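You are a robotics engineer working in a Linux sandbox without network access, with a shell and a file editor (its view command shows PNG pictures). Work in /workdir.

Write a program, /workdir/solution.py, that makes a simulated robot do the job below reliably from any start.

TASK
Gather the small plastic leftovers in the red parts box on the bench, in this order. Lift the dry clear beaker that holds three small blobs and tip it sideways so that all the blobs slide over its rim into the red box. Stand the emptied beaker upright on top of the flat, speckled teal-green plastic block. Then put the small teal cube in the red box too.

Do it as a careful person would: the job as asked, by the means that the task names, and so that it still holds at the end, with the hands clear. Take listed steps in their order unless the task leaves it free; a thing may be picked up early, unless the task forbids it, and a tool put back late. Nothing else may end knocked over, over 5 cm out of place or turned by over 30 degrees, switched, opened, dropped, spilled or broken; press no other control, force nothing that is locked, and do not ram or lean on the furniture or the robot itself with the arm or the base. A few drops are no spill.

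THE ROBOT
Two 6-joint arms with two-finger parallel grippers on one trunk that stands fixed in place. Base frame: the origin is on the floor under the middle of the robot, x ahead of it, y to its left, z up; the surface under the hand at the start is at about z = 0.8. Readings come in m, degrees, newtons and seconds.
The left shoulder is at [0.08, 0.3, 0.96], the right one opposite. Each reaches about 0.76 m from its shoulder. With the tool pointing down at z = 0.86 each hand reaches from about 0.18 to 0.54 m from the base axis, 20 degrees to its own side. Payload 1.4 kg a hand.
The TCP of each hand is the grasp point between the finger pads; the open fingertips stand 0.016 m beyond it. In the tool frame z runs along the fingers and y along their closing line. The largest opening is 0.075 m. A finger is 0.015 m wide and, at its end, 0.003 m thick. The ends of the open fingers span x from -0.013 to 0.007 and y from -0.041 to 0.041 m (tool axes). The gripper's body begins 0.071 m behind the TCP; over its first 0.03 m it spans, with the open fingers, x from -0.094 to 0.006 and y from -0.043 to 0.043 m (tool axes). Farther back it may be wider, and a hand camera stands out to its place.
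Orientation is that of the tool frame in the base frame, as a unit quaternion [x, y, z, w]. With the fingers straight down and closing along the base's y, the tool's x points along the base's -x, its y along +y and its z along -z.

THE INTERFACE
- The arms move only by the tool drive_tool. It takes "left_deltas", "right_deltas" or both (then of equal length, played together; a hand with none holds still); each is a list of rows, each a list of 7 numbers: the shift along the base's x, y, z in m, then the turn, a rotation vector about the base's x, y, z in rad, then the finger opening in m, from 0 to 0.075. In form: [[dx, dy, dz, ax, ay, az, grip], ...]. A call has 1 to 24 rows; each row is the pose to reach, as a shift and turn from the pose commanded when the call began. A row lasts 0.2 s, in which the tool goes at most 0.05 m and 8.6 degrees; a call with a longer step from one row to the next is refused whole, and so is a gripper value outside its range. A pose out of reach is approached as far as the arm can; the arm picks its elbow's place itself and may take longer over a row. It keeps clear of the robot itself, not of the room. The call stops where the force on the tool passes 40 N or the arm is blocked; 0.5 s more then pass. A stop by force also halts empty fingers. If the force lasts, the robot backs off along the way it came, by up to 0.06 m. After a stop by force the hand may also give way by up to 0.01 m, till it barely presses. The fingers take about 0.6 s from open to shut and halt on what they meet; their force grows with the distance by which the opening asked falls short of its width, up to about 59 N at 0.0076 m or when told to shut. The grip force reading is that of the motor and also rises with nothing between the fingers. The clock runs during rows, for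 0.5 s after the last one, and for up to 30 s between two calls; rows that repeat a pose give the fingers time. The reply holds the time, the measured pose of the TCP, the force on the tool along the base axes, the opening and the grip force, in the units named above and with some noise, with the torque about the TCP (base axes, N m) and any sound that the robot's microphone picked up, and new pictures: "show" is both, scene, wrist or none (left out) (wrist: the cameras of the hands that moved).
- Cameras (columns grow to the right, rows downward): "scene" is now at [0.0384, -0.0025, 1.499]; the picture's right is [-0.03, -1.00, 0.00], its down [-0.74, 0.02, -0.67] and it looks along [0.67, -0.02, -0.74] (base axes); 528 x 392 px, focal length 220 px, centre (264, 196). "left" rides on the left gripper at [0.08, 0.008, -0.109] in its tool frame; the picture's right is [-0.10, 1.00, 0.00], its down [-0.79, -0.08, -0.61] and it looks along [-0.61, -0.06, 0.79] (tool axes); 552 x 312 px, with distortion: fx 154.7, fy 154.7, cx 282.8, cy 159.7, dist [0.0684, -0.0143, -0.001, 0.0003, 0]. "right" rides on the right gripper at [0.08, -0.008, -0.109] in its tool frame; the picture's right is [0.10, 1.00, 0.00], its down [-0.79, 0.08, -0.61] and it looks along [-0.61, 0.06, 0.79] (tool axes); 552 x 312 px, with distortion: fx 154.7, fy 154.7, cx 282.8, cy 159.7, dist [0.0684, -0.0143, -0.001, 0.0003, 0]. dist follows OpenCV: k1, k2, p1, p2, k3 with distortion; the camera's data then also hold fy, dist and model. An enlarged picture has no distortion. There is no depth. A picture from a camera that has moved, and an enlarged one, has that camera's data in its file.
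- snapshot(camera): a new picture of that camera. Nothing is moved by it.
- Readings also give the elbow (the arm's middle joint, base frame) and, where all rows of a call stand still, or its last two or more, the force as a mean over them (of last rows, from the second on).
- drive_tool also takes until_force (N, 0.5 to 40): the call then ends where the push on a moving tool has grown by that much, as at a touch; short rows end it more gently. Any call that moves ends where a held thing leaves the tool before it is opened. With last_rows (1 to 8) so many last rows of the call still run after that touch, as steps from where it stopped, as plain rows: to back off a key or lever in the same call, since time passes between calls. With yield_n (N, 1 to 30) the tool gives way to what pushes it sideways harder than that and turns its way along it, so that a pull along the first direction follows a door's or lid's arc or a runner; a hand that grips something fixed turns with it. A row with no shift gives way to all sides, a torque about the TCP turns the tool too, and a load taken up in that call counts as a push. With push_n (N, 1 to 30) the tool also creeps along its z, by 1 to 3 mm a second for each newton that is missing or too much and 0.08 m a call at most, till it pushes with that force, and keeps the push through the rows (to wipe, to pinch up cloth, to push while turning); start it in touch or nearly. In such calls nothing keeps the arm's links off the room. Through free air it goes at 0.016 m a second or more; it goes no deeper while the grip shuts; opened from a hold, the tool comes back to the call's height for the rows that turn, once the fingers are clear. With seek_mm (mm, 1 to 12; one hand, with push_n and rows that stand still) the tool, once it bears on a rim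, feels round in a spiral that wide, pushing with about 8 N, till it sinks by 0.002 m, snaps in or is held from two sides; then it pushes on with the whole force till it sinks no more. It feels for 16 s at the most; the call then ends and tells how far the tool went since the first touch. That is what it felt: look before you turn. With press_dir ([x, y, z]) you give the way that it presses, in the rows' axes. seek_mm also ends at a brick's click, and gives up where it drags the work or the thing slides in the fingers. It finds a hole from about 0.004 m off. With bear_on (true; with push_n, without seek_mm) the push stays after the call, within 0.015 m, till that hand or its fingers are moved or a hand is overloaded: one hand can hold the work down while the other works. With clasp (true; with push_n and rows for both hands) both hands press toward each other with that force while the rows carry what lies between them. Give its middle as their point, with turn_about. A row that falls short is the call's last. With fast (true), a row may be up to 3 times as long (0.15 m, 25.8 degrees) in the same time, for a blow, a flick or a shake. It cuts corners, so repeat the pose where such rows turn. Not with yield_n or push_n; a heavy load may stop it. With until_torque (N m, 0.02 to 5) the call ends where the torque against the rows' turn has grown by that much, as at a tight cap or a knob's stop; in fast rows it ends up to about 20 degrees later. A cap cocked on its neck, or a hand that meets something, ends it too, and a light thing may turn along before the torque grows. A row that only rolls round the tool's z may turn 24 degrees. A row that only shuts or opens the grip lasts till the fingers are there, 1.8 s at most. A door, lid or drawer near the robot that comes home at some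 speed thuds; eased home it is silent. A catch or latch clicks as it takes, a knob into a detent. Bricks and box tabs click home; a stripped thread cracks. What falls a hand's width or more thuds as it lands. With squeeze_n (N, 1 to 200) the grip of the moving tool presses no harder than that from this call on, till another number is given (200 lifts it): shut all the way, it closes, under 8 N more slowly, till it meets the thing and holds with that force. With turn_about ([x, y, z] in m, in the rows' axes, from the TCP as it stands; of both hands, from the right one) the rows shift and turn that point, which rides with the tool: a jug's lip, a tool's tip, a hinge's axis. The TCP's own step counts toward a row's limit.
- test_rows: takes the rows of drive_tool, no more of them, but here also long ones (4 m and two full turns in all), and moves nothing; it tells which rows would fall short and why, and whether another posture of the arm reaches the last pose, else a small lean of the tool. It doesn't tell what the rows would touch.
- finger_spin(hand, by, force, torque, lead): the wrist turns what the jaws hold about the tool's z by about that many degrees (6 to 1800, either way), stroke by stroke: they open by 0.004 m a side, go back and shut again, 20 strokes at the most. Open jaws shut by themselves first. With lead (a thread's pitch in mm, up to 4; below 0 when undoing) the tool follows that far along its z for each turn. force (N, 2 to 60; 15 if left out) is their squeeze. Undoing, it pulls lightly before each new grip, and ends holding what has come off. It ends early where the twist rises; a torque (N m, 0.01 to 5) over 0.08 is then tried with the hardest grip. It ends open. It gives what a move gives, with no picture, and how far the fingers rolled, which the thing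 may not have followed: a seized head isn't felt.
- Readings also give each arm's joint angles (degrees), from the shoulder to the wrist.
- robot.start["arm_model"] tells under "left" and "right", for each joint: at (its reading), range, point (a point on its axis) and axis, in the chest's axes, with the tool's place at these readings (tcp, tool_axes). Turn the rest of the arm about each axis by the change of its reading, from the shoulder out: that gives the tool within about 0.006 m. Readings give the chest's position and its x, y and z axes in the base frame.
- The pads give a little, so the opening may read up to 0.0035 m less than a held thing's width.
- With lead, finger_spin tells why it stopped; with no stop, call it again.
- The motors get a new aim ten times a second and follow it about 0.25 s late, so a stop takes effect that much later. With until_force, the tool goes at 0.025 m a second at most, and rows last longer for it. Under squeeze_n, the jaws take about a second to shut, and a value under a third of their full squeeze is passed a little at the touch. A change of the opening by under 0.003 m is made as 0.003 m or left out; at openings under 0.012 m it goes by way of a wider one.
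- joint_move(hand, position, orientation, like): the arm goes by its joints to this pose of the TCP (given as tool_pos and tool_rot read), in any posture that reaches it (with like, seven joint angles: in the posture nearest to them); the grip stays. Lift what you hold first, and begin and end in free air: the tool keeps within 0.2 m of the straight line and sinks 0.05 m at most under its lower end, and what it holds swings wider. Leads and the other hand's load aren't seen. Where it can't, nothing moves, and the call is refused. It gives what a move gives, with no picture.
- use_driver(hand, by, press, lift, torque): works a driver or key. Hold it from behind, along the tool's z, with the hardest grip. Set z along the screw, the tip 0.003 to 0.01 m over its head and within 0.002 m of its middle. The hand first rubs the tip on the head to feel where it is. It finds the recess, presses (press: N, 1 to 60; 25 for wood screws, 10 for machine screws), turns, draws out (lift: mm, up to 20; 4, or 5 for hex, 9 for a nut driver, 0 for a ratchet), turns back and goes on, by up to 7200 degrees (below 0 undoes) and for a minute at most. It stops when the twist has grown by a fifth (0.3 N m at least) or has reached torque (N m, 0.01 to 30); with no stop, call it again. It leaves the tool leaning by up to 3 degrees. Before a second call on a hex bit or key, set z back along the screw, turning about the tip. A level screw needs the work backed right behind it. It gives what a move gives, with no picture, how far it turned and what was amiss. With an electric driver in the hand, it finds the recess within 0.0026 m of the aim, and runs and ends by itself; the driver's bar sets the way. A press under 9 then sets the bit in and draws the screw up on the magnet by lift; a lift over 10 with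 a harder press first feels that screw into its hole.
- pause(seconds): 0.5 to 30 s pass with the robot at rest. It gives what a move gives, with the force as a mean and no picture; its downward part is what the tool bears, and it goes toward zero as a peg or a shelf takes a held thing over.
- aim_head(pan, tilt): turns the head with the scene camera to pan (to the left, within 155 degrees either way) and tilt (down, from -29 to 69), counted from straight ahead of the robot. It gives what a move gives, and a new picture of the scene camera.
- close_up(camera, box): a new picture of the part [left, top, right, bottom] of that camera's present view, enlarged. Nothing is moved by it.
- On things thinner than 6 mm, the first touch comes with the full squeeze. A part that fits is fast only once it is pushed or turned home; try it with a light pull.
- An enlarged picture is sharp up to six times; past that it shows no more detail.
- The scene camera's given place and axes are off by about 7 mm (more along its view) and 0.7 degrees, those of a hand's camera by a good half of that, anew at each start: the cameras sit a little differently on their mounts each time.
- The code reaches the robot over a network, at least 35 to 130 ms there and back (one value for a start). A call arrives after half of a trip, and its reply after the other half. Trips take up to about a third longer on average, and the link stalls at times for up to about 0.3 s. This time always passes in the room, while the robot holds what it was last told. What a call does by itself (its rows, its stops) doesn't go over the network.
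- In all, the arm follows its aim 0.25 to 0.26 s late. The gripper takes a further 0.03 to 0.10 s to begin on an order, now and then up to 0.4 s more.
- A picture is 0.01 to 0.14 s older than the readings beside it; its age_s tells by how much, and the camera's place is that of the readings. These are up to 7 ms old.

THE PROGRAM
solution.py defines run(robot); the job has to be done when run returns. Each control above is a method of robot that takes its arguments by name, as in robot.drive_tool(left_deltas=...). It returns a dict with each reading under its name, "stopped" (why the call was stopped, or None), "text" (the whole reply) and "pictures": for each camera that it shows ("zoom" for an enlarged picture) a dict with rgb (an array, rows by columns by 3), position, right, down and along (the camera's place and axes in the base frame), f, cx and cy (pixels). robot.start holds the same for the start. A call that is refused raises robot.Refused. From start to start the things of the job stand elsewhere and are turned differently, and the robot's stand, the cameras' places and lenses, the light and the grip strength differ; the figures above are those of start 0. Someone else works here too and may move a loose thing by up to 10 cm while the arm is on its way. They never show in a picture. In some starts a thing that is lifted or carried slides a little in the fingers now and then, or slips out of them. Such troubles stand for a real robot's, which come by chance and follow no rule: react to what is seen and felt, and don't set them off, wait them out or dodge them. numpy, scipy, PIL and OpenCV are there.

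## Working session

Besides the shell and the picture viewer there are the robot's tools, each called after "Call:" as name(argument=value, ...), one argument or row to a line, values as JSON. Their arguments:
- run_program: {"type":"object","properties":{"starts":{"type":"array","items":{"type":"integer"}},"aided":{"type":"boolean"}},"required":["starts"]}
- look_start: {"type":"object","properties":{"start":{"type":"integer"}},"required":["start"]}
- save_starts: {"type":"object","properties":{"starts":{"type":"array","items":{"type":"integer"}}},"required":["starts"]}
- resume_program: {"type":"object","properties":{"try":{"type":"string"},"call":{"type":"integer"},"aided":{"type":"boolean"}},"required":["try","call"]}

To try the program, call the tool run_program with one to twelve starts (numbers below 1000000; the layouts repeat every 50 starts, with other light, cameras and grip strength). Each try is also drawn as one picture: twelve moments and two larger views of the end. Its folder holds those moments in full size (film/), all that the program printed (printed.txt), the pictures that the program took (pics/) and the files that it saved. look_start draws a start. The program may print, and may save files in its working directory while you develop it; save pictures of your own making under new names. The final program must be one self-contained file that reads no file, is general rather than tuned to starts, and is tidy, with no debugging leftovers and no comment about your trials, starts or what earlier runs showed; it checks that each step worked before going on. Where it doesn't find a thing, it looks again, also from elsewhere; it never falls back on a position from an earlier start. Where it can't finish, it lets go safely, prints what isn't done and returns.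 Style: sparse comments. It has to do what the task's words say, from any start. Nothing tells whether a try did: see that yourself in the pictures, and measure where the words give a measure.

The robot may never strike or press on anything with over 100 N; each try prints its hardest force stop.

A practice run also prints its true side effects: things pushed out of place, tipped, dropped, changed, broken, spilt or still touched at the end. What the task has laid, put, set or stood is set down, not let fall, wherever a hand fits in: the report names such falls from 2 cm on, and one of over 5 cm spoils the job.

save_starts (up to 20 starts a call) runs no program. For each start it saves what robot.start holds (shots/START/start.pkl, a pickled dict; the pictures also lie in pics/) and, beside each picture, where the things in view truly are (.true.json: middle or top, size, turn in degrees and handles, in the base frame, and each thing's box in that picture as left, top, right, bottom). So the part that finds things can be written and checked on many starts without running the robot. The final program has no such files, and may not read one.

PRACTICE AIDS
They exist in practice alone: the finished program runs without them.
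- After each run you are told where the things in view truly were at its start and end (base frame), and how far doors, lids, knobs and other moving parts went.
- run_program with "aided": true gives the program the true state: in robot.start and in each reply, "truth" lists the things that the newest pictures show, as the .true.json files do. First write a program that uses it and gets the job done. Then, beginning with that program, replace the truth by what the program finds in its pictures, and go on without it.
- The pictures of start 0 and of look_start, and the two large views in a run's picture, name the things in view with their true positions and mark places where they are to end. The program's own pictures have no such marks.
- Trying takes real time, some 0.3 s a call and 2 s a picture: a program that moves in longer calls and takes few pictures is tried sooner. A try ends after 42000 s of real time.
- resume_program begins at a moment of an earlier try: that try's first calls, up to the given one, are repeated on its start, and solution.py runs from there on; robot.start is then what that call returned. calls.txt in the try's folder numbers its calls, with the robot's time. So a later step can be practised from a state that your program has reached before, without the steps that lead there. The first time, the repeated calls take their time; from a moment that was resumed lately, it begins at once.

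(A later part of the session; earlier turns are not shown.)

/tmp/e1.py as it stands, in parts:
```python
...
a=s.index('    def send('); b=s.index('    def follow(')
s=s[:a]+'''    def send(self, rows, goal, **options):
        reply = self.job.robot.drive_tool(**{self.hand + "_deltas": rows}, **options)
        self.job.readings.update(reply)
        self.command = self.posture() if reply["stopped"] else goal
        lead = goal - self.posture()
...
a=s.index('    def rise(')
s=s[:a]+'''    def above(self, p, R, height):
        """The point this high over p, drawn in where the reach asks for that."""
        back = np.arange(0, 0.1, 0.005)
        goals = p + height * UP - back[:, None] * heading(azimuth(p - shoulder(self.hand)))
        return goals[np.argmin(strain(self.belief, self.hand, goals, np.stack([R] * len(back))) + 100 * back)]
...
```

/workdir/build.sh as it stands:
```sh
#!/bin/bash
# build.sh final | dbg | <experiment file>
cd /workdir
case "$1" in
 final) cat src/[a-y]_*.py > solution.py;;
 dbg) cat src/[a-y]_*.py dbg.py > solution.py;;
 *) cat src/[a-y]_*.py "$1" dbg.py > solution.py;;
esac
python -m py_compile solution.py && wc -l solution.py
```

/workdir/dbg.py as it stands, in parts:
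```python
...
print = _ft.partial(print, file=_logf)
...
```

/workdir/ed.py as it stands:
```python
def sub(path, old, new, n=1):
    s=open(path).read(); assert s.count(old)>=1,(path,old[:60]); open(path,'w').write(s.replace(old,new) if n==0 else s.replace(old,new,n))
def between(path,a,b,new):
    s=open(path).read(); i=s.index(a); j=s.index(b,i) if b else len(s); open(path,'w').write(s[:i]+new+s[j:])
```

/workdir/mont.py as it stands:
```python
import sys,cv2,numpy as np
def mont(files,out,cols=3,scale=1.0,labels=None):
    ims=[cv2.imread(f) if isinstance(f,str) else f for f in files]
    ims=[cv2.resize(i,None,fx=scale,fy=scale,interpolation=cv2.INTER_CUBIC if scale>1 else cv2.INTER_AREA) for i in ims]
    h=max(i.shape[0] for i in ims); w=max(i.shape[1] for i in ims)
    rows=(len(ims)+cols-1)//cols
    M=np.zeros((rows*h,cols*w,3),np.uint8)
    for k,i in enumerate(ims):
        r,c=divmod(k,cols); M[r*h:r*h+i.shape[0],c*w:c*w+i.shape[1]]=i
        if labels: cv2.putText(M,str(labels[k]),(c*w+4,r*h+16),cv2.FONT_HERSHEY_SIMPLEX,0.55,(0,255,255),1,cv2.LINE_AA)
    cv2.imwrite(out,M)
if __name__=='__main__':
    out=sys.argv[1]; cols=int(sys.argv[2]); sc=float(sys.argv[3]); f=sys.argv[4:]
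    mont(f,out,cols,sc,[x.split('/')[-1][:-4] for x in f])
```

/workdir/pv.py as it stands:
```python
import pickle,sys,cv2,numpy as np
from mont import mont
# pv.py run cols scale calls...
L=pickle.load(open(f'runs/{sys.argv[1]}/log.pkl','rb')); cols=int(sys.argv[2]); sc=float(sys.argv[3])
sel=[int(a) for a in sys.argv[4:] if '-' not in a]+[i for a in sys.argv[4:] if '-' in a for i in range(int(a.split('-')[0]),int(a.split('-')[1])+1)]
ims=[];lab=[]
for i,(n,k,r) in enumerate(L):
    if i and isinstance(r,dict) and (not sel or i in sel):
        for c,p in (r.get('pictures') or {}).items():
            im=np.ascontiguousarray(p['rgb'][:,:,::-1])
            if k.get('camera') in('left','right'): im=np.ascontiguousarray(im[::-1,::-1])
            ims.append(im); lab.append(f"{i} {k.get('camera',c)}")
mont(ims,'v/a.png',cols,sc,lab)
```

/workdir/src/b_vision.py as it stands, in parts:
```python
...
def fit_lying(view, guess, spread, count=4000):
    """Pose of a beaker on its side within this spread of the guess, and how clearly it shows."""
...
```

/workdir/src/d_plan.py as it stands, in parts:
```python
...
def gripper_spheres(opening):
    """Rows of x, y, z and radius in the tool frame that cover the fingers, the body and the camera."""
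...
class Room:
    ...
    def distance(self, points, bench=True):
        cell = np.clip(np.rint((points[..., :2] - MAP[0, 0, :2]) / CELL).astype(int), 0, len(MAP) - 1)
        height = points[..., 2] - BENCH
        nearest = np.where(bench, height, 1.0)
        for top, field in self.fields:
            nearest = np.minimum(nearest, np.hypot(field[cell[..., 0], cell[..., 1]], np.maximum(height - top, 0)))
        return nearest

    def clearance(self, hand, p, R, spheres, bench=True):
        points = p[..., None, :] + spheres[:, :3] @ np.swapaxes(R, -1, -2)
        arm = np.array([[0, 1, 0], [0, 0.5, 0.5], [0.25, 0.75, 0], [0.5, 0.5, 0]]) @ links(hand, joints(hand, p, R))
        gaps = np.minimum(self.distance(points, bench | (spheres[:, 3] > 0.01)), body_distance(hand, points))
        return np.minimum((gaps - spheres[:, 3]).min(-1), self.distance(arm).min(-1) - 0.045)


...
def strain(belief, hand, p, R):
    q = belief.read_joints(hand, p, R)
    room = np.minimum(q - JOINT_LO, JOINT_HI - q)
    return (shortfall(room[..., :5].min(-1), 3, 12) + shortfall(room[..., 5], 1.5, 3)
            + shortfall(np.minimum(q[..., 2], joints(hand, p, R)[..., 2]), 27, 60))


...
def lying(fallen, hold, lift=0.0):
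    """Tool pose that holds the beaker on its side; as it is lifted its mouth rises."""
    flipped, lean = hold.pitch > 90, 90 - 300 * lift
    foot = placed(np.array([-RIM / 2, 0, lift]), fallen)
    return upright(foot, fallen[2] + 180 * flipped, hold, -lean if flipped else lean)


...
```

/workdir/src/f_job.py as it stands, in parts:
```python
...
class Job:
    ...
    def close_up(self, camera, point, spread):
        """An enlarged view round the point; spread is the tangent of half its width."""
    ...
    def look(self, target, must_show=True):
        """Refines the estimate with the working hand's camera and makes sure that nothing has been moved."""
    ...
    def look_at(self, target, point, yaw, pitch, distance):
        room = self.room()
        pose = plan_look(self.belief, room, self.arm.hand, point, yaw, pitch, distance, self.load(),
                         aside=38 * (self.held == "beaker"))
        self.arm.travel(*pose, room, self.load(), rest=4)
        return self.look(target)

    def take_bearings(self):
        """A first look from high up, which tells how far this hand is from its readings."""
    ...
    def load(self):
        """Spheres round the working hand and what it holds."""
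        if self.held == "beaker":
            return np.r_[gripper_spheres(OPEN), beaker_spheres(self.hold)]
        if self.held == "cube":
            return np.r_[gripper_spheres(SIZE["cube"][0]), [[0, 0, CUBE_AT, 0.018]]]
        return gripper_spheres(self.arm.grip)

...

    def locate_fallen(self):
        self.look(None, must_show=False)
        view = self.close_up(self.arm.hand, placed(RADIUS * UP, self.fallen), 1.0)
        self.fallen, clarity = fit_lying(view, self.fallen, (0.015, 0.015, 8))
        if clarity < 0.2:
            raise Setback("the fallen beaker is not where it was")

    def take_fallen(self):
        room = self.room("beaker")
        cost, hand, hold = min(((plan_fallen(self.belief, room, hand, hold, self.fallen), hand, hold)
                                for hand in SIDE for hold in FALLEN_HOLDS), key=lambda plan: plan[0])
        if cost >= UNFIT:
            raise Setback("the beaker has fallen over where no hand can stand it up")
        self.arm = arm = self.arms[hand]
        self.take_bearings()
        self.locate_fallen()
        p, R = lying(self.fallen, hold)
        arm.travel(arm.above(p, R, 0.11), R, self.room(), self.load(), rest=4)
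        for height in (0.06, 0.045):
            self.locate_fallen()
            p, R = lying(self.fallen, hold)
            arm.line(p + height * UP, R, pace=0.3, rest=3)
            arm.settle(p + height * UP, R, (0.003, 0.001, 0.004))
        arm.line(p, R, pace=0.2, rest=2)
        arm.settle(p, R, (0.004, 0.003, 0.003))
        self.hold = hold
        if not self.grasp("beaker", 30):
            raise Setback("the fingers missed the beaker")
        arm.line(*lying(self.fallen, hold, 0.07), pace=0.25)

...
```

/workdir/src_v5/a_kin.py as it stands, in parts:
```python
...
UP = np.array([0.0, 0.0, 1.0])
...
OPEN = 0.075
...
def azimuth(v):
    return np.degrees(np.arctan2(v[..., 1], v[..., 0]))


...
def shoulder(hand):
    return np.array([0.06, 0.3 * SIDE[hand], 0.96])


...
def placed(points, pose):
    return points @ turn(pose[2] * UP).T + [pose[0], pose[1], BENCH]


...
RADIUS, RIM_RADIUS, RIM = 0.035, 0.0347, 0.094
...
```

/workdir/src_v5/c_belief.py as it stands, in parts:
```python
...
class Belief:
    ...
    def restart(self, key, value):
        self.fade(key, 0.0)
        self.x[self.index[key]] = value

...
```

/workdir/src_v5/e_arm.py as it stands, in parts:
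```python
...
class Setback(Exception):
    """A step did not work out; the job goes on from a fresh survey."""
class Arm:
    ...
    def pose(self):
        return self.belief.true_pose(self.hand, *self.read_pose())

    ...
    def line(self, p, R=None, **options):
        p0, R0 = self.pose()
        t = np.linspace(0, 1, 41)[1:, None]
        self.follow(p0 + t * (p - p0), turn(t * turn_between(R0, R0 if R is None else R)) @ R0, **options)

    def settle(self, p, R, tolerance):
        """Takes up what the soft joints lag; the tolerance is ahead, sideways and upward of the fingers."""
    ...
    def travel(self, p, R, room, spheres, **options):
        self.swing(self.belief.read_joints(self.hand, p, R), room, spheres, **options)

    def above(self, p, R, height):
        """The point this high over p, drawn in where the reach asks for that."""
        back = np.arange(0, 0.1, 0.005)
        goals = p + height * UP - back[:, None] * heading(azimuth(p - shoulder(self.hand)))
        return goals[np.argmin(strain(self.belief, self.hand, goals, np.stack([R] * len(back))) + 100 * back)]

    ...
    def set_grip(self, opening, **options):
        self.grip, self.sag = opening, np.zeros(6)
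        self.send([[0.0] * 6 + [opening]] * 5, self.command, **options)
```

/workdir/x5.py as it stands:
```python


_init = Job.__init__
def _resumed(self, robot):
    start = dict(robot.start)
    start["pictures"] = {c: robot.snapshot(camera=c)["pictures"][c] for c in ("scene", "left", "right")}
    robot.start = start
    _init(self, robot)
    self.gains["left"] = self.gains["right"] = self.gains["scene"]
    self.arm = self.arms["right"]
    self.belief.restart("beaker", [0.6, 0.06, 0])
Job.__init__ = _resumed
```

```bash
cd /workdir && export OMP_NUM_THREADS=1 OPENBLAS_NUM_THREADS=1; sed -n '/lying/,/== take_beaker/p' runs/035_start79/log.txt | cut -c1-170 | head -70; python pv.py 035_start79 3 0.9 19-36
```

```text
  lying [   0.492     0.0584 -174.108 ] 0.7
#21 close_up
  survey {'box': [0.583, -0.135, 161.103], 'block': [0.464, 0.159, 69.46], 'cube': [0.438, -0.191, 58.084]} 0.0 False
== take_fallen
#22 t95.4 l n18 d[ 112.8 -441.6 -101.3] p[0.4364, -0.0146, 0.9719] q[40 37 59 59 90  0] F[-5.2, 4.2, -2.1] gap 0.075 0.0 
#23 snapshot
  agree {'box': [1.0, 0.0, 60.0], 'cube': [1.0, 0.0, 18.0]} J [ 0.1 -1.1  1.  -0.5  0.1 -0.1] L [-0.  -0.  -0.1 -1.6  1.4 -0. ]
#24 snapshot
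  agree {'box': [0.98, 0.0, 60.0], 'cube': [1.0, 0.0, 18.0]} J [ 0.1 -1.1  1.2 -0.5  0.1 -0.2] L [-0.  -0.  -0.1 -1.5  1.5  0.2]
#25 close_up
  lying [   0.4909    0.0609 -173.6616] 0.6
#26 t99.4 l n12 d[ 45.8  72.6 -33.2] p[0.4839, 0.053, 0.9449] q[ 37  24  90  28 120  34] F[-0.3, -0.1, 1.3] gap 0.075 0.0 
#27 snapshot
  agree {'box': [0.9, 0.0, 79.0], 'block': [0.97, 0.03, 30.0]} J [ 0.5 -1.2  1.3 -0.8  0.2  0.3] L [-0.2 -0.2 -0.3 -1.6 -1.1 -0.6]
#28 close_up
  lying [   0.49      0.0573 -174.4727] 0.37
#29 t102.5 l n9 d[ -1.6   4.3 -52.4] p[0.4831, 0.0579, 0.8916] q[ 37  28  98  18 120  33] F[-0.3, -0.9, 2.3] gap 0.075 0.0 
  settled [ 0.5 -0.6 -0.8] side -0.7 [-0.  -0.2  0.2]
#30 snapshot
  agree {'box': [0.84, 0.0, 79.0], 'block': [0.88, 0.03, 59.0]} J [ 0.3 -1.   1.1 -0.7  0.1  0.2] L [-0.3 -0.   0.  -0.3  0.6 -0.9]
#31 close_up
  lying [   0.4885    0.0597 -173.6653] 0.67
#32 t105.0 l n6 d[ -4.3  -0.  -14.2] p[0.48, 0.0576, 0.877] q[ 37  29 100  15 120  33] F[0.9, 0.3, 2.2] gap 0.075 0.1 
#33 t106.4 l n4 d[-1.2  1.3  9.2] p[0.4788, 0.0594, 0.8764] q[ 37  28 100  15 120  34] F[2.8, -1.9, -1.2] gap 0.075 0.0 
  settled [-0.   0.5 -1.6] side 0.5 [0.2 0.1 0.2]
#34 t109.2 l n11 d[ -0.6  -1.1 -53.8] p[0.4792, 0.0589, 0.8335] q[ 37  33 104   6 120  34] F[-1.0, 1.0, 1.4] gap 0.075 0.1 
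  settled [ 0.5 -0.   0.9] side -0.1 [-0.1 -0.2  0.2]
#35 t111.0 l n5 d[0. 0. 0.] p[0.4791, 0.0588, 0.8332] q[ 37  33 104   6 120  34] F[-1.4, 1.3, 2.3] gap 0.0702 27.2 
#36 t116.4 l n24 d[ 5.   0.  66.4] p[0.4787, 0.0604, 0.8909] q[ 34  35  80  42 110  36] F[-4.6, 3.6, -1.9] gap 0.0702 27.5 
#37 t119.8 l n14 d[ 0.8  0.6 25.5] p[0.4803, 0.0602, 0.9172] q[ 32  40  66  56 106  36] F[-5.0, 2.6, -2.6] gap 0.0702 27.8 
  fallen hold left Hold(at=array([0.  , 0.  , 0.06]), pitch=134)
#38 pause
== right_beaker
#39 t127.4 l n24 d[-26.1   8.6 -16.9] p[0.4547, 0.0673, 0.9] q[ 41  41  71  55 116 -19] F[-1.0, -0.3, -0.4] gap 0.0694 28.7 
#40 t132.8 l n24 d[ -5.5 -32.5  10.8] p[0.451, 0.0341, 0.9128] q[ 51  43  75  55 128 -74] F[1.1, -1.3, 1.2] gap 0.0694 28.5 
#41 t136.0 l n13 d[ -7.4 -27.1   1. ] p[0.443, 0.0089, 0.9116] q[ 55  43  78  55 133 -97] F[1.0, 0.2, 0.7] gap 0.0694 28.8 
#42 t138.2 l n8 d[ -0.2   1.4 -41.5] p[0.4431, 0.0108, 0.8705] q[ 55  47  82  48 134 -97] F[0.3, -0.3, 0.2] gap 0.0694 29.2 
  settled [ 0.1  0.6 -3.1] side -0.5 [ 0.3  0.2 -0.2]
#43 t139.4 l n3 d[-0.3  0.5 -7. ] p[0.4424, 0.0107, 0.8649] q[ 55  47  82  47 134 -97] F[-0.2, 1.3, 1.4] gap 0.0694 29.4 
#44 t140.4 l n2 d[-0.   0.1 -4. ] p[0.4424, 0.0106, 0.8607] q[ 55  48  83  46 134 -97] F[0.4, 1.2, 0.4] gap 0.0694 29.3 
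#45 t141.4 l n2 d[-0.   0.1 -4. ] p[0.4426, 0.0106, 0.8602] q[ 55  48  83  46 134 -97] F[-0.6, -0.4, 2.9] gap 0.0694 29.1 
#46 t142.4 l n2 d[-0.   0.1 -4. ] p[0.4435, 0.0107, 0.8601] q[ 55  48  83  45 134 -97] F[-0.5, -0.4, 3.3] gap 0.0694 29.0 
#47 t144.4 l n5 d[0. 0. 0.] p[0.4439, 0.0112, 0.8604] q[ 55  48  83  45 134 -97] F[0.1, 0.6, 0.2] gap 0.075 0.0 
#48 t146.2 l n6 d[-25.6 -15.8   8.5] p[0.4191, -0.0038, 0.8635] q[ 59  49  81  50 135 -92] F[-1.0, 6.3, 0.5] gap 0.075 0.1 
#49 t148.0 l n6 d[-39.3 -23.4  29.4] p[0.3807, -0.0251, 0.8883] q[ 64  48  76  62 135 -84] F[-1.1, 2.3, -2.2] gap 0.075 0.1 
The beaker had fallen over; not sure that it still holds every blob
#50 t149.8 l n6 d[-0.3  0.7 90.3] p[0.3798, -0.0255, 0.9723] q[ 65  44  64  79 135 -83] F[0.1, 1.4, -2.0] gap 0.075 0.0 
#51 t155.3 l n24 d[-31.9 433.9  85.3] p[0.3489, 0.4069, 1.0656] q[-17  -5  92  66  94  -6] F[5.1, 0.2, 4.8] gap 0.075 0.0 
#52 t156.5 l n3 d[-19.   16.9   8.4] p[0.3284, 0.4239, 1.0739] q[-25 -10  95  65  90   0] F[2.2, 0.5, 2.5] gap 0.075 0.1 
#53 close_up
#54 close_up
#55 close_up
#56 close_up
#57 close_up
  agree {'beaker': [0.93, 0.0, 42.0]} J  L 
  survey {'box': [0.583, -0.135, 161.355], 'block': [0.462, 0.158, 69.666], 'cube': [0.437, -0.193, 58.277], 'beaker': [0.446, 0.013, 288.0]} 0.0 False
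== take_beaker
```

View /workdir/v/a.png

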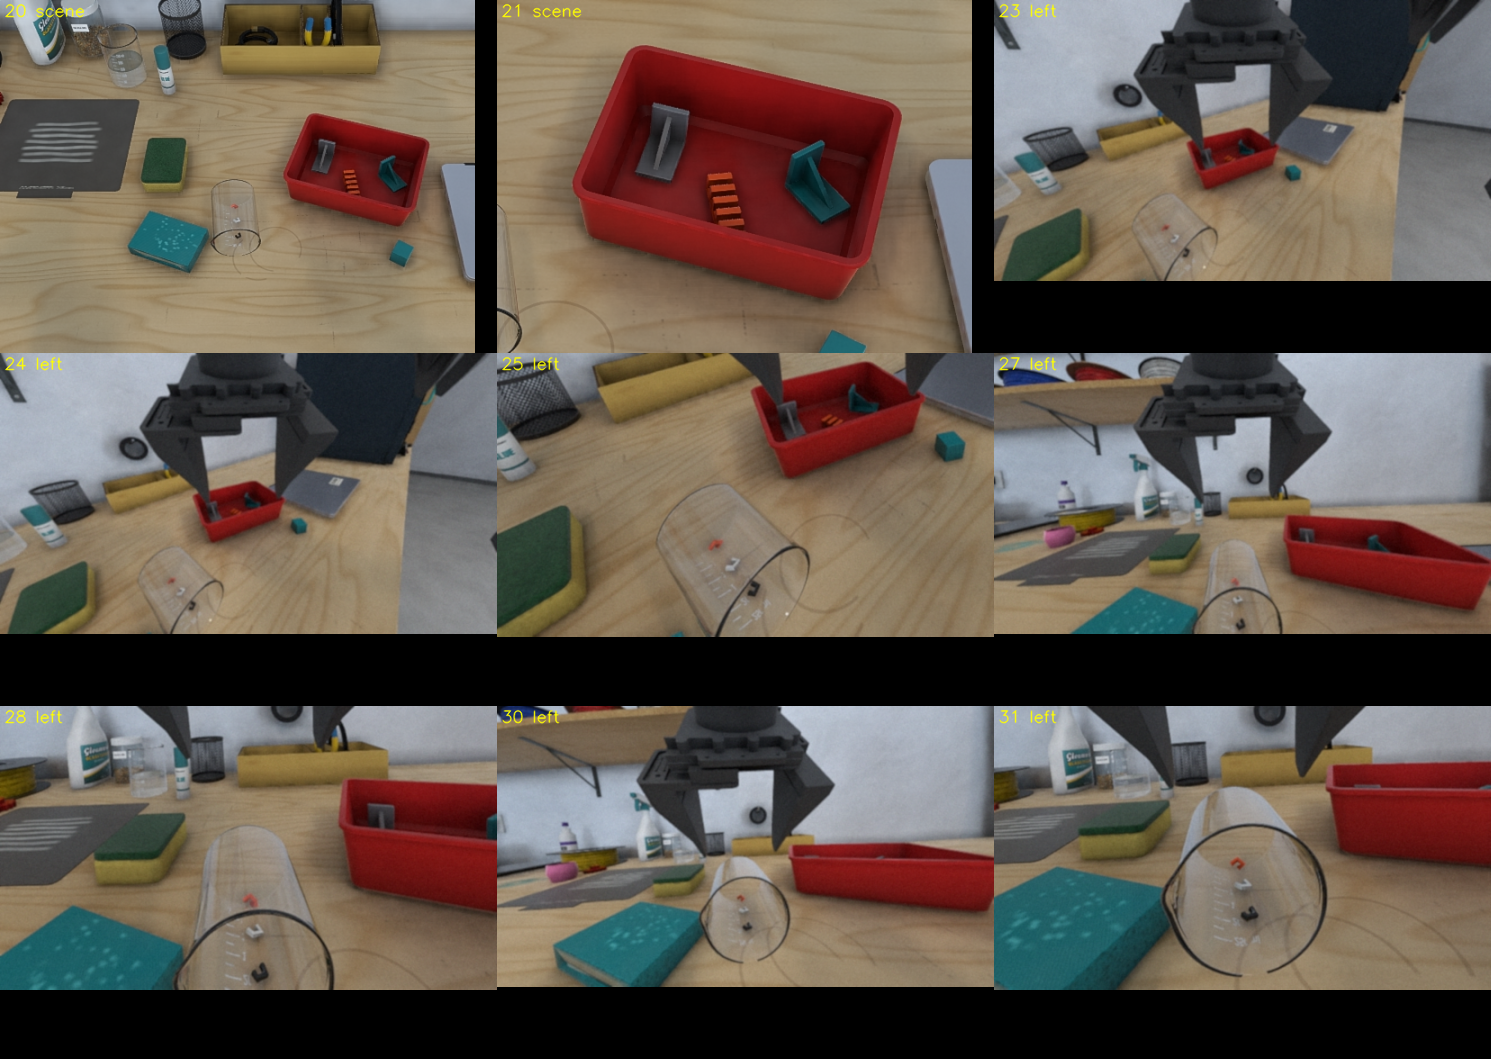

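View /workdir/runs/035_start79/film.png

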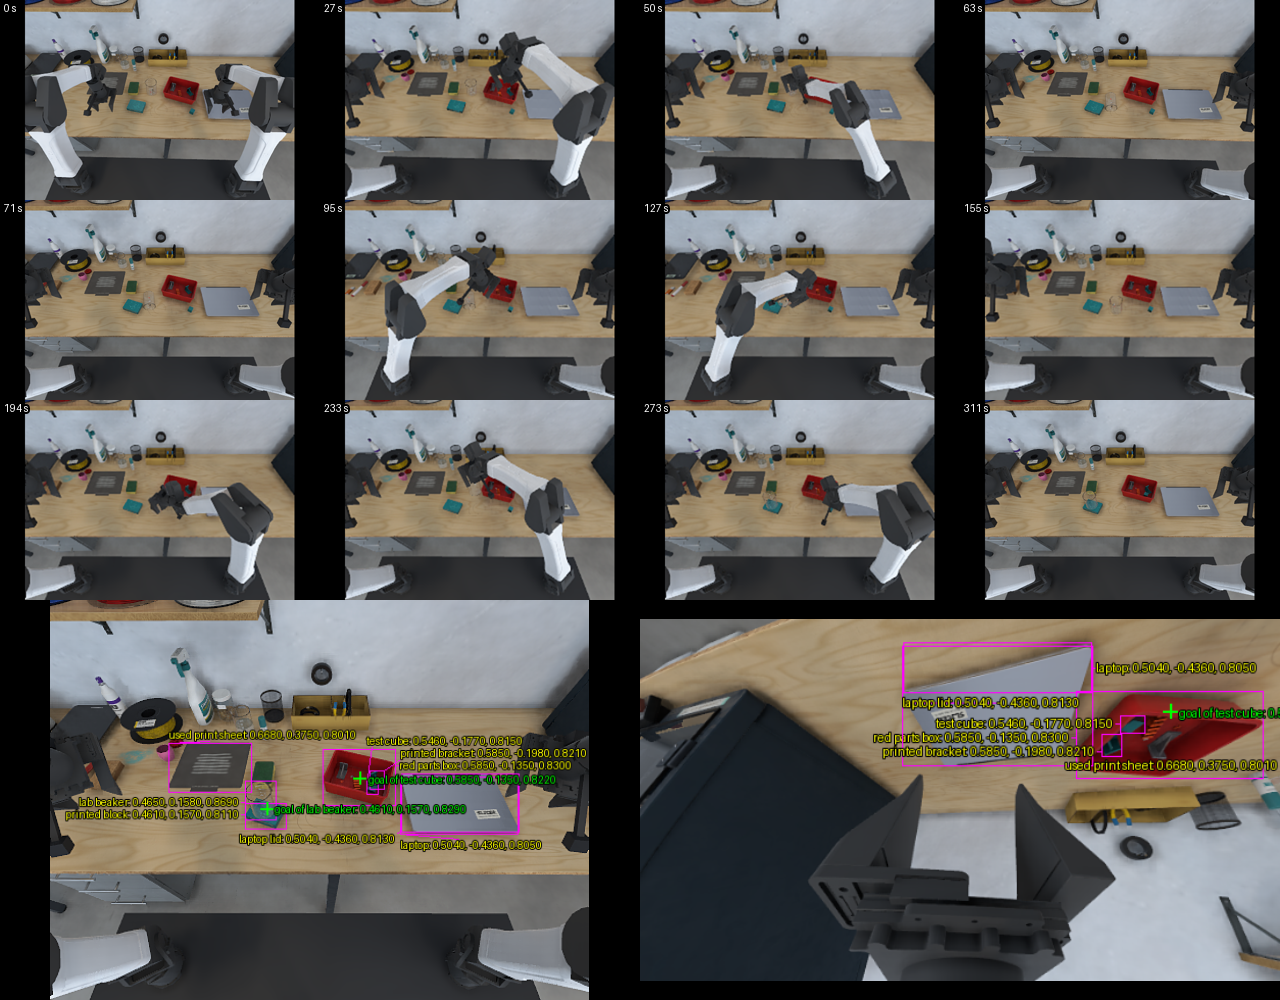

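```bash
cd /workdir && python - <<'E'
from ed import *
p='src/f_job.py'
sub(p,'''        return self.look(target)

''','''        return self.look(target, must_show=target is not None)

''')
between(p,'''    def locate_fallen(self):''','''    def take_fallen''','''    def locate_fallen(self, hold):
        """Refines the fallen beaker's pose with the hand's camera; returns the tool pose that holds it."""
        view = self.close_up(self.arm.hand, placed(RADIUS * UP, self.fallen), 1.0)
        self.fallen, clarity = fit_lying(view, self.fallen, (0.015, 0.015, 8))
        if clarity < 0.2:
            raise Setback("the fallen beaker is not where it was")
        return lying(self.fallen, hold)

''')
between(p,'''        self.locate_fallen()
        p, R = lying(self.fallen, hold)
        arm.travel''','''        arm.line(p, R, pace=0.2, rest=2)
        arm.settle(p, R, (0.004, 0.003, 0.003))''','''        middle = placed(RADIUS * UP, self.fallen)
        self.look_at(None, middle, azimuth(middle - shoulder(hand)), 70, 0.24)
        p, R = self.locate_fallen(hold)
        arm.travel(arm.above(p, R, 0.1), R, self.room(), self.load())
        for height in (0.065, 0.048):
            arm.line(p + height * UP, R, pace=0.3, rest=3)
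            self.look(None, must_show=False)
            p, R = self.locate_fallen(hold)
        arm.settle(p + 0.042 * UP, R, (0.003, 0.001, 0.004))
''')
E
cat > x6.py <<'E'


_pour = Job.pour
def _lay_down(self):
    Job.pour = _pour
    rng = np.random.default_rng(int(abs(self.belief["box"][0]) * 1e6))
    room, arm, best = self.room(), self.arm, None
    for _ in range(6000):
        f = np.array([rng.uniform(0.38, 0.6), rng.uniform(-0.1, 0.2), rng.uniform(0, 360)])
        ends = placed(np.array([[-0.03, 0, 0], [0.03, 0, 0]]), f)
        if room.distance(ends, bench=False).min() < 0.05:
            continue
        p, R = lying(f, self.hold)
        c = strain(self.belief, arm.hand, p, R) + strain(self.belief, arm.hand, *lying(f, self.hold, 0.07))
        if c < 10 and room.clearance(arm.hand, p, R, gripper_spheres(OPEN), bench=False) > 0.008:
            best = f
            break
    print("  lay", best)
    if best is None:
        return _pour(self)
    arm.travel(*lying(best, self.hold, 0.09), room, self.load(), pace=0.5)
    p, R = lying(best, self.hold)
    arm.line(p + 0.004 * UP, R, pace=0.3, rest=2)
    self.held = None
    arm.set_grip(OPEN)
    arm.line(arm.pose()[0] + 0.07 * UP, pace=0.3)
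    self.belief.restart("beaker", best * [1, 1, 0])
    raise Setback("laid down for the test")
Job.pour = _lay_down
E
./build.sh x6.py
```

```text
1706 solution.py
```

Call:
run_program(
  starts=[100,103,107,116],
  aided=true,
)

```text
start 100: the program ran to its end; ended at 322 s after 160 calls; force stops 0; side effects: none; picture: runs/036_start100/film.png
truly, at the start (base frame, m): lab beaker middle [0.48, 0.078, 0.847], turned 28.0 degrees; red parts box middle [0.564, -0.099, 0.83], turned 88.0 degrees; printed block middle [0.425, 0.205, 0.811], turned -90.0 degrees; test cube middle [0.409, -0.16, 0.812], turned 172.0 degrees; laptop lid middle [0.454, -0.436, 0.813], turned to -0.0 degrees (shut 0.0, open 125.0); laptop middle [0.454, -0.436, 0.805], turned -90.0 degrees; sponge middle [0.56, 0.18, 0.816]; printed bracket middle [0.503, -0.117, 0.821], turned 138.0 degrees; used print sheet middle [0.618, 0.375, 0.801], turned -90.0 degrees; cable comb middle [0.565, -0.079, 0.811], turned 113.0 degrees; printed bracket middle [0.623, -0.121, 0.821], turned 88.0 degrees; printed pot middle [0.655, 0.54, 0.822], turned -90.0 degrees; glue stick middle [0.76, 0.2, 0.848], turned -90.0 degrees; beaker of water middle [0.8, 0.285, 0.847], turned -90.0 degrees; printed gear middle [0.728, 0.535, 0.81], turned -90.0 degrees
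truly, at the end (base frame, m): lab beaker middle [0.425, 0.206, 0.869], turned 15.0 degrees; red parts box middle [0.564, -0.099, 0.83], turned 88.0 degrees; purge blob middle [0.519, -0.079, 0.805], turned -13.0 degrees; purge blob middle [0.621, -0.054, 0.805], turned -53.0 degrees; purge blob middle [0.575, -0.045, 0.805], turned -152.0 degrees; printed block middle [0.425, 0.205, 0.811], turned -90.0 degrees; test cube middle [0.522, -0.068, 0.819], turned -173.0 degrees; laptop lid middle [0.454, -0.436, 0.813], turned to -0.0 degrees (shut 0.0, open 125.0); laptop middle [0.454, -0.436, 0.805], turned -90.0 degrees; used print sheet middle [0.618, 0.375, 0.801], turned -90.0 degrees; sponge middle [0.56, 0.18, 0.816]; printed pot middle [0.655, 0.54, 0.822], turned -90.0 degrees; printed bracket middle [0.503, -0.117, 0.821], turned 138.0 degrees
truly, parts that move: laptop lid turns from 0 (shut) to 125 (open) degrees: -0 at the start, -0 to -0 on the way, -0 at the end; pliers handle turns from 0 (shut) to 28 (open) degrees: 0 at the start, 0 to 0 on the way, 0 at the end
Setback: laid down for the test

start 103: the program ran to its end; ended at 341 s after 183 calls; force stops 0; side effects: none; picture: runs/036_start103/film.png
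truly, at the start (base frame, m): lab beaker middle [0.636, 0.125, 0.847], turned -30.0 degrees; red parts box middle [0.524, -0.068, 0.83], turned -166.0 degrees; printed block middle [0.444, 0.265, 0.811], turned 89.0 degrees; test cube middle [0.376, -0.002, 0.812], turned -93.0 degrees; laptop lid middle [0.504, -0.386, 0.813], turned to -0.0 degrees (shut 0.0, open 125.0); laptop middle [0.504, -0.386, 0.805], turned -90.0 degrees; sponge middle [0.61, 0.23, 0.816]; printed bracket middle [0.558, -0.121, 0.821], turned -116.0 degrees; cable comb middle [0.505, -0.073, 0.811], turned -141.0 degrees; used print sheet middle [0.668, 0.425, 0.801], turned -90.0 degrees; printed bracket middle [0.529, -0.005, 0.821], turned -166.0 degrees; glue stick middle [0.81, 0.25, 0.848], turned -90.0 degrees; printed pot middle [0.705, 0.59, 0.822], turned -90.0 degrees
truly, at the end (base frame, m): lab beaker middle [0.442, 0.266, 0.869], turned -108.0 degrees; red parts box middle [0.524, -0.068, 0.83], turned -166.0 degrees; purge blob middle [0.513, -0.04, 0.805], turned 126.0 degrees; purge blob middle [0.544, -0.064, 0.805], turned 6.0 degrees; purge blob middle [0.549, -0.091, 0.805], turned -167.0 degrees; printed block middle [0.444, 0.265, 0.811], turned 89.0 degrees; test cube middle [0.516, -0.113, 0.815], turned 161.0 degrees; laptop lid middle [0.504, -0.386, 0.813], turned to -0.0 degrees (shut 0.0, open 125.0); laptop middle [0.504, -0.386, 0.805], turned -90.0 degrees; sponge middle [0.61, 0.23, 0.816]; used print sheet middle [0.668, 0.425, 0.801], turned -90.0 degrees
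truly, parts that move: laptop lid turns from 0 (shut) to 125 (open) degrees: -0 at the start, -0 to -0 on the way, -0 at the end; pliers handle turns from 0 (shut) to 28 (open) degrees: 0 at the start, 0 to 0 on the way, 0 at the end
Setback: laid down for the test | Setback: the cube is not where it was

start 107: the program ran to its end; ended at 342 s after 168 calls; force stops 0; side effects: none; picture: runs/036_start107/film.png
truly, at the start (base frame, m): lab beaker middle [0.511, -0.024, 0.847], turned -91.0 degrees; red parts box middle [0.546, -0.178, 0.83], turned 94.0 degrees; printed block middle [0.368, 0.026, 0.811], turned -1.0 degrees; test cube middle [0.362, -0.166, 0.812], turned -65.0 degrees; printed bracket middle [0.487, -0.202, 0.821], turned 144.0 degrees; laptop lid middle [0.454, -0.486, 0.813], turned to -0.0 degrees (shut 0.0, open 125.0); laptop middle [0.454, -0.486, 0.805], turned -90.0 degrees; cable comb middle [0.545, -0.158, 0.811], turned 119.0 degrees; used print sheet middle [0.618, 0.325, 0.801], turned -90.0 degrees; printed bracket middle [0.607, -0.194, 0.821], turned 94.0 degrees; sponge middle [0.56, 0.13, 0.816]; printed pot middle [0.655, 0.49, 0.822], turned -90.0 degrees; glue stick middle [0.76, 0.15, 0.848], turned -90.0 degrees; sanding block middle [0.56, 0.665, 0.815], turned 0.0 degrees; beaker of water middle [0.8, 0.235, 0.847], turned -90.0 degrees; small pliers middle [0.817, -0.141, 0.86], turned -90.0 degrees
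truly, at the end (base frame, m): lab beaker middle [0.367, 0.027, 0.869], turned -83.0 degrees; red parts box middle [0.548, -0.177, 0.83], turned 94.0 degrees; purge blob middle [0.565, -0.119, 0.805], turned -146.0 degrees; printed block middle [0.369, 0.027, 0.811], turned -1.0 degrees; test cube middle [0.6, -0.134, 0.815], turned -16.0 degrees; laptop lid middle [0.454, -0.486, 0.813], turned to -0.0 degrees (shut 0.0, open 125.0); laptop middle [0.454, -0.486, 0.805], turned -90.0 degrees; printed bracket middle [0.489, -0.201, 0.821], turned 144.0 degrees; used print sheet middle [0.618, 0.325, 0.801], turned -90.0 degrees; printed pot middle [0.655, 0.49, 0.822], turned -90.0 degrees; sanding block middle [0.56, 0.665, 0.815], turned 0.0 degrees; cable comb middle [0.546, -0.157, 0.811], turned 119.0 degrees; printed bracket middle [0.609, -0.193, 0.821], turned 94.0 degrees
truly, parts that move: laptop lid turns from 0 (shut) to 125 (open) degrees: -0 at the start, -0 to -0 on the way, -0 at the end; pliers handle turns from 0 (shut) to 28 (open) degrees: 0 at the start, 0 to 0 on the way, 0 at the end
Setback: laid down for the test

start 116: the program ran to its end; ended at 331 s after 168 calls; force stops 0; side effects: none; picture: runs/036_start116/film.png
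truly, at the start (base frame, m): lab beaker middle [0.692, 0.016, 0.847], turned -169.0 degrees; red parts box middle [0.511, -0.173, 0.83], turned -79.0 degrees; printed block middle [0.431, 0.22, 0.811], turned 16.0 degrees; test cube middle [0.377, 0.02, 0.812], turned -153.0 degrees; printed bracket middle [0.448, -0.165, 0.821], turned -79.0 degrees; cable comb middle [0.515, -0.193, 0.811], turned -54.0 degrees; laptop lid middle [0.504, -0.436, 0.813], turned to -0.0 degrees (shut 0.0, open 125.0); laptop middle [0.504, -0.436, 0.805], turned -90.0 degrees; printed bracket middle [0.566, -0.142, 0.821], turned -29.0 degrees; sponge middle [0.61, 0.18, 0.816]; used print sheet middle [0.668, 0.375, 0.801], turned -90.0 degrees; printed pot middle [0.705, 0.54, 0.822], turned -90.0 degrees; glue stick middle [0.81, 0.2, 0.848], turned -90.0 degrees
truly, at the end (base frame, m): lab beaker middle [0.432, 0.219, 0.869], turned -175.0 degrees; red parts box middle [0.511, -0.173, 0.83], turned -79.0 degrees; purge blob middle [0.549, -0.111, 0.805], turned 100.0 degrees; printed block middle [0.431, 0.22, 0.811], turned 16.0 degrees; test cube middle [0.502, -0.141, 0.815], turned -89.0 degrees; laptop lid middle [0.504, -0.436, 0.813], turned to -0.0 degrees (shut 0.0, open 125.0); laptop middle [0.504, -0.436, 0.805], turned -90.0 degrees; printed bracket middle [0.448, -0.165, 0.821], turned -79.0 degrees; cable comb middle [0.515, -0.193, 0.811], turned -55.0 degrees; used print sheet middle [0.668, 0.375, 0.801], turned -90.0 degrees
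truly, parts that move: laptop lid turns from 0 (shut) to 125 (open) degrees: -0 at the start, -0 to -0 on the way, -0 at the end; pliers handle turns from 0 (shut) to 28 (open) degrees: 0 at the start, 0 to 0 on the way, 0 at the end
Setback: laid down for the test
```

```bash
cd /workdir && export OMP_NUM_THREADS=1 OPENBLAS_NUM_THREADS=1; for d in runs/036_*; do echo $d; grep -E "  lay|  lying|fallen hold" $d/log.txt | tr -s ' ' | tr '\n' ';' | cut -c1-420; echo; done; python t36.py 036 034; ./build.sh x5.py
```

```text
runs/036_start100
 lay [ 0.3858 -0.0443 122.5892]; lying [ 0.3922 -0.0372 123.746 ] 0.51; lying [ 0.3908 -0.0354 123.6869] 0.75; lying [ 0.3891 -0.0384 124.2212] 0.64; lying [ 0.3876 -0.0381 122.3582] 0.65; fallen hold left Hold(at=array([0. , 0. , 0.06]), pitch=134);

runs/036_start103
 lay [ 0.4111 0.1362 229.031 ]; lying [ 0.4135 0.1321 -130.1414] 0.68; lying [ 0.4105 0.1316 -130.4265] 0.42; lying [ 0.4102 0.1306 -131.1332] 0.61; lying [ 0.4097 0.1305 -129.3986] 0.7; fallen hold left Hold(at=array([0. , 0. , 0.06]), pitch=134);

runs/036_start107
 lay [ 0.4924 -0.0246 147.5022]; lying [ 0.4898 -0.032 148.0529] 0.69; lying [ 0.4899 -0.0324 147.3142] 0.75; lying [ 0.4883 -0.0328 146.5856] 0.4; lying [ 0.4881 -0.0335 147.5259] 0.43; fallen hold right Hold(at=array([0. , 0. , 0.06]), pitch=36);

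runs/036_start116
 lay [ 0.4548 -0.0393 140.0605]; lying [ 0.4398 -0.0537 142.102 ] 0.64; lying [ 0.4392 -0.0531 141.6473] 0.59; lying [ 0.439 -0.0528 140.4939] 0.44; lying [ 0.4388 -0.0531 140.8661] 0.45; fallen hold right Hold(at=array([0. , 0. , 0.06]), pitch=36);

034_60 w50 z0.08 (120,7 z5) (126,-4 z8) (59,-26 z5) (115,4 z5) (120,-7 z8) (54,-29 z5)
034_79 w-30 z0.07 (65,-66 z5) (63,20 z5) (78,-22 z5)
036_100 w40 z0.08 (76,185 z21 OUT) (80,174 z11 OUT) (73,196 z19 OUT) (195,123 z15 OUT) (205,132 z7 OUT) (194,120 z7 OUT) (217,131 z7 OUT) (63,12 z10) (53,71 z5) (56,-34 z5) (75,9 z5)
036_103 w-40 z0.07 (-186,5 z6 OUT) (-202,32 z12 OUT) (-189,33 z11 OUT) (-142,-30 z23 OUT) (-141,-30 z14 OUT) (-152,-31 z7 OUT) (-142,-24 z7 OUT) (14,-28 z5) (52,-17 z5) (77,-30 z5)
036_107 w20 z0.08 (49,-78 z5) (62,5 z8) (77,25 z8)
036_116 w20 z0.07 (83,-37 z5) (5,-20 z5) (-3,13 z21)
36 18
1689 solution.py
```

Call:
resume_program(
  try="028_start60",
  call=26,
  aided=true,
)

```text
start 60: the program ran to its end; ended at 367 s after 174 calls; force stops 0; side effects: none; picture: runs/037_start60/film.png
truly, at the start (base frame, m): lab beaker middle [0.703, 0.119, 0.847], turned -152.0 degrees; red parts box middle [0.673, -0.088, 0.83], turned -47.0 degrees; printed block middle [0.447, 0.085, 0.811], turned -33.0 degrees; test cube middle [0.345, 0.028, 0.812], turned -69.0 degrees; laptop lid middle [0.554, -0.386, 0.813], turned to -0.0 degrees (shut 0.0, open 125.0); laptop middle [0.554, -0.386, 0.805], turned -90.0 degrees; sponge middle [0.66, 0.23, 0.816]; printed bracket middle [0.615, -0.114, 0.821], turned -47.0 degrees; used print sheet middle [0.718, 0.425, 0.801], turned -90.0 degrees; cable comb middle [0.687, -0.103, 0.811], turned -22.0 degrees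; printed bracket middle [0.703, -0.032, 0.821], turned 3.0 degrees
truly, at the end (base frame, m): lab beaker middle [0.445, 0.083, 0.869], turned -13.0 degrees; red parts box middle [0.673, -0.091, 0.83], turned -48.0 degrees; purge blob middle [0.647, -0.11, 0.805], turned 139.0 degrees; purge blob middle [0.466, 0.179, 0.802], turned -174.0 degrees; purge blob middle [0.513, 0.25, 0.802], turned 163.0 degrees; printed block middle [0.447, 0.085, 0.811], turned -33.0 degrees; test cube middle [0.664, -0.136, 0.815], turned -71.0 degrees; laptop lid middle [0.554, -0.386, 0.813], turned to -0.0 degrees (shut 0.0, open 125.0); laptop middle [0.554, -0.386, 0.805], turned -90.0 degrees
truly, parts that move: laptop lid turns from 0 (shut) to 125 (open) degrees: -0 at the start, -0 to -0 on the way, -0 at the end; pliers handle turns from 0 (shut) to 28 (open) degrees: 0 at the start, 0 to 0 on the way, 0 at the end
Setback: the left arm did not finish its move (stopped in row 21 (left hand): the held thing left the tool; the commanded pose is now the measured one)
```

```bash
cd /workdir && grep -n -B7 -A3 "^Setback" runs/037_start60/log.txt | cut -c1-170; grep -E "^==|fallen" runs/037_start60/log.txt | tr '\n' ';'
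```

```text
41-#31 t94.9 l n5 d[ 2.9 -0.2  7. ] p[0.5784, 0.1277, 0.8719] q[ 11  35 100  -8  62 -16] F[2.7, 1.1, -1.8] gap 0.0748 0.0 
42-#32 t96.2 l n4 d[ 2.8 -2.2 12.4] p[0.5796, 0.125, 0.8813] q[ 12  34 100  -7  63 -16] F[0.1, 1.1, -2.1] gap 0.0748 0.0 
43-  settled [-0.4 -0.7 -1. ] side -0.8 [ 0.1 -0.2  0.1]
44-#33 t99.0 l n11 d[ -4.    2.  -57.6] p[0.5802, 0.1255, 0.8417] q[ 12  39 102 -15  63 -16] F[0.0, -0.2, 2.5] gap 0.0748 0.1 
45-  settled [ 0.1 -0.2  1.4] side -0.1 [-0.  -0.2 -0.2]
46-#34 t100.8 l n5 d[0. 0. 0.] p[0.5803, 0.1256, 0.8416] q[ 12  39 102 -15  63 -16] F[0.2, 0.5, 1.8] gap 0.0701 28.8 
47-#35 t105.7 l n24 d[ 2.6 -2.2 57.2] p[0.5812, 0.126, 0.8864] q[ 14  38  83  17  68 -19] F[0.9, 0.0, -2.1] gap 0.0445 0.0 stopped in row 21 (left hand): the held thing l
48:Setback: the left arm did not finish its move (stopped in row 21 (left hand): the held thing left the tool; the commanded pose is now the measured one)
49-#36 pause
50-#37 t109.4 l n8 d[  1.9  -1.6 105. ] p[0.5817, 0.1232, 0.9798] q[ 14  35  68  35  68 -19] F[-1.4, 1.5, -2.7] gap 0.0 29.4 
51-#38 t112.6 l n13 d[-260.1  299.6   84.3] p[0.3247, 0.4211, 1.0755] q[-25 -11  95  66  90   0] F[3.0, -0.3, 2.2] gap 0.0 29.7 
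== take_fallen;== take_fallen;  fallen hold left Hold(at=array([0.  , 0.  , 0.06]), pitch=134);== right_beaker;The beaker had fallen over; not sure that it still holds every blob;== take_beaker;== pour;== stand_beaker;== take_cube;== stow_cube;
```

```bash
cd /workdir && rm -rf src_v6 && cp -r src src_v6 && ./build.sh final && awk 'length>120{print FNR": "length}' solution.py; python -m pyflakes solution.py 2>&1 | head; grep -n -E "open\(|truth|pickle|print\(|start [0-9]|trial" solution.py; sed -n '/def survey/,/def map_clutter/p;/def set_down/,/def back_off/p;/# A beaker that has fallen/,/# The cube/p' solution.py
```

```text
1607 solution.py
python3.13: No module named pyflakes
672:def footprint(pose, size, margin=0.0):
1181:                heights[footprint(self.belief[name], SIZE[name])] = SIZE[name][2]
1183:            inside = footprint(self.belief["box"], 2 * INNER + 0.006)
1189:            heights[footprint(self.fallen, (RIM, 2 * RADIUS), 0.004)] = 2 * RADIUS
1408:            print("Not sure that the beaker is empty")
1480:            print("The beaker had fallen over; not sure that it still holds every blob")
1592:            print(f"Setback: {trouble}")
1603:        print("Not done:", ", ".join(step for step, done in steps.items() if not done) or "the last check")
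    def survey(self):
        """Finds anew every thing that stands on the bench."""
        wanted = [name for name in THINGS if name != self.held and not (name == "cube" and self.stowed)]
        self.standing, self.fallen = [], None
        for view in self.overviews():
            self.belief.absorb(view, self.standing)
            for name in wanted:
                if name not in self.standing and (poses := self.find(view, name)):
                    self.belief.restart(name, poses[0])
                    self.belief.absorb(view, [name])
                    self.standing.append(name)
            if view.camera == "scene":
                self.map_clutter(view)
            if len(self.standing) == len(wanted):
                break
        missing = [name for name in wanted if name not in self.standing]
        if missing == ["beaker"] and self.arm:
            self.find_fallen()
        if missing and self.fallen is None:
            self.not_at.clear()
            raise Setback("cannot find the " + " and the ".join(missing))
        self.stand_aside()
        self.contents[:] = 0.036
        view = self.close_up("scene", self.belief.foot("box") + 0.03 * UP, 0.2)
        self.belief.absorb(view, self.standing)
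        self.map_contents(view)
        self.stood = False
        if "beaker" in self.standing:
            self.inspect_beaker()

    def find_fallen(self):
        view = self.close_up("scene", self.belief.foot("beaker"), 0.45)
        pose, clarity = fit_lying(view, self.belief["beaker"], (0.22, 0.22, 180), 200000)
        if clarity > 0.3:
            self.fallen = pose

    def inspect_beaker(self):
        view = self.close_up("scene", self.belief.foot("beaker") + 0.05 * UP, 0.0)
        self.belief.absorb(view, self.standing)
        shares = self.belief.agreement(view, ["beaker"])
        if not shares or shares["beaker"].confirmed < 0.4:
            self.not_at["beaker"].append(self.belief["beaker"][:2])
            raise Setback("the beaker's rim does not show from close by")
        foot = self.belief.foot("beaker")
        self.belief.x[self.belief.index["beaker"][2]] = find_spout(view, foot + RIM * UP)
        self.stood = self.belief.beaker_base > 0 and over(foot, "block", self.belief["block"], -0.018)

    def map_clutter(self, view):
    def set_down(self, p, R):
        """From close above, stands what is held where the hand's pose is about p, lets go and draws away."""
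        arm, name = self.arm, self.held
        watched = name == "beaker" and self.fallen is None
        arm.line(p + 0.016 * UP, R, pace=0.2, rest=2)
        arm.settle(p + 0.016 * UP, R, (0.003, 0.003, 0.006))
        meant = self.held_beaker()[0] if watched else None
        arm.lower(0.06)
        self.check_hold()
        if watched:
            self.measure_hold(self.snapshot(arm.hand))
            foot, axes = self.held_beaker()
            if length((foot - meant)[:2]) > 0.012 or axes[2, 2] < np.cos(np.radians(15)):
                raise Setback("the beaker has slid on the way down")
            self.belief.restart(name, foot * [1, 1, 0])
        self.held = None
        arm.set_grip(OPEN if name == "beaker" else RELEASE_OPENING)
        if name == "beaker":
            self.back_off(arm.pose()[0], azimuth(R[:, 2]))
        else:
            arm.line(arm.pose()[0] + 0.08 * UP, R, pace=0.3)

    def back_off(self, p, yaw):
    # A beaker that has fallen on its side

    def locate_fallen(self, hold):
        """Refines the fallen beaker's pose with the hand's camera; returns the tool pose that holds it."""
        view = self.close_up(self.arm.hand, placed(RADIUS * UP, self.fallen), 1.0)
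        self.fallen, clarity = fit_lying(view, self.fallen, (0.015, 0.015, 8))
        if clarity < 0.2:
            raise Setback("the fallen beaker is not where it was")
        return lying(self.fallen, hold)

    def take_fallen(self):
        room = self.room("beaker")
        cost, hand, hold = min(((plan_fallen(self.belief, room, hand, hold, self.fallen), hand, hold)
                                for hand in SIDE for hold in FALLEN_HOLDS), key=lambda plan: plan[0])
        if cost >= UNFIT:
            raise Setback("the beaker has fallen over where no hand can stand it up")
        self.arm = arm = self.arms[hand]
        self.take_bearings()
        middle = placed(RADIUS * UP, self.fallen)
        self.look_at(None, middle, azimuth(middle - shoulder(hand)), 70, 0.24)
        p, R = self.locate_fallen(hold)
        arm.travel(arm.above(p, R, 0.1), R, self.room(), self.load())
        for height in (0.065, 0.048):
            arm.line(p + height * UP, R, pace=0.3, rest=3)
            self.look(None, must_show=False)
            p, R = self.locate_fallen(hold)
        arm.settle(p + 0.042 * UP, R, (0.003, 0.001, 0.004))
        arm.line(p, R, pace=0.2, rest=2)
        arm.settle(p, R, (0.004, 0.003, 0.003))
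        self.hold = hold
        if not self.grasp("beaker", 30):
            raise Setback("the fingers missed the beaker")
        arm.line(*lying(self.fallen, hold, 0.07), pace=0.25)

    def right_beaker(self):
        arm, room = self.arm, self.room()
        cost, p, R = plan_righting(self.belief, room, arm.hand, self.hold, *arm.pose())
        if cost >= UNFIT:
            raise Setback("there is no safe way to stand the beaker up")
        arm.travel(p + 0.06 * UP, R, room, self.load(), pace=0.4, rest=3)
        self.belief.restart("beaker", self.held_beaker()[0] * [1, 1, 0])
        self.set_down(p, R)
        if not self.poured:
            print("The beaker had fallen over; not sure that it still holds every blob")

    # The cube
```

```bash
cd /workdir && python - <<'E'
import ast,collections,re
s=open('solution.py').read(); t=ast.parse(s)
words=collections.Counter(re.findall(r'[A-Za-z_]\w*',s))
defs=[n.name for n in ast.walk(t) if isinstance(n,(ast.FunctionDef,ast.ClassDef))]
defs+=[x.id for n in t.body if isinstance(n,ast.Assign) for g in n.targets for x in ast.walk(g) if isinstance(x,ast.Name)]
print('unused',[d for d in defs if words[d]<2 and not d.startswith('__')])
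for f in ast.walk(t):
    if isinstance(f,ast.FunctionDef):
        st={n.id for n in ast.walk(f) if isinstance(n,ast.Name) and isinstance(n.ctx,ast.Store)}|{a.arg for a in f.args.args}
        ld={n.id for n in ast.walk(f) if isinstance(n,ast.Name) and isinstance(n.ctx,ast.Load)}
        u=st-ld-{'_','self'}
        if u: print(f.name,u)
E
md5sum solution.py; cp solution.py final_a.py
```

```text
unused []
absorb {'uv'}
4c5fd7fcc9574bb309459a12861657e4  solution.py
```

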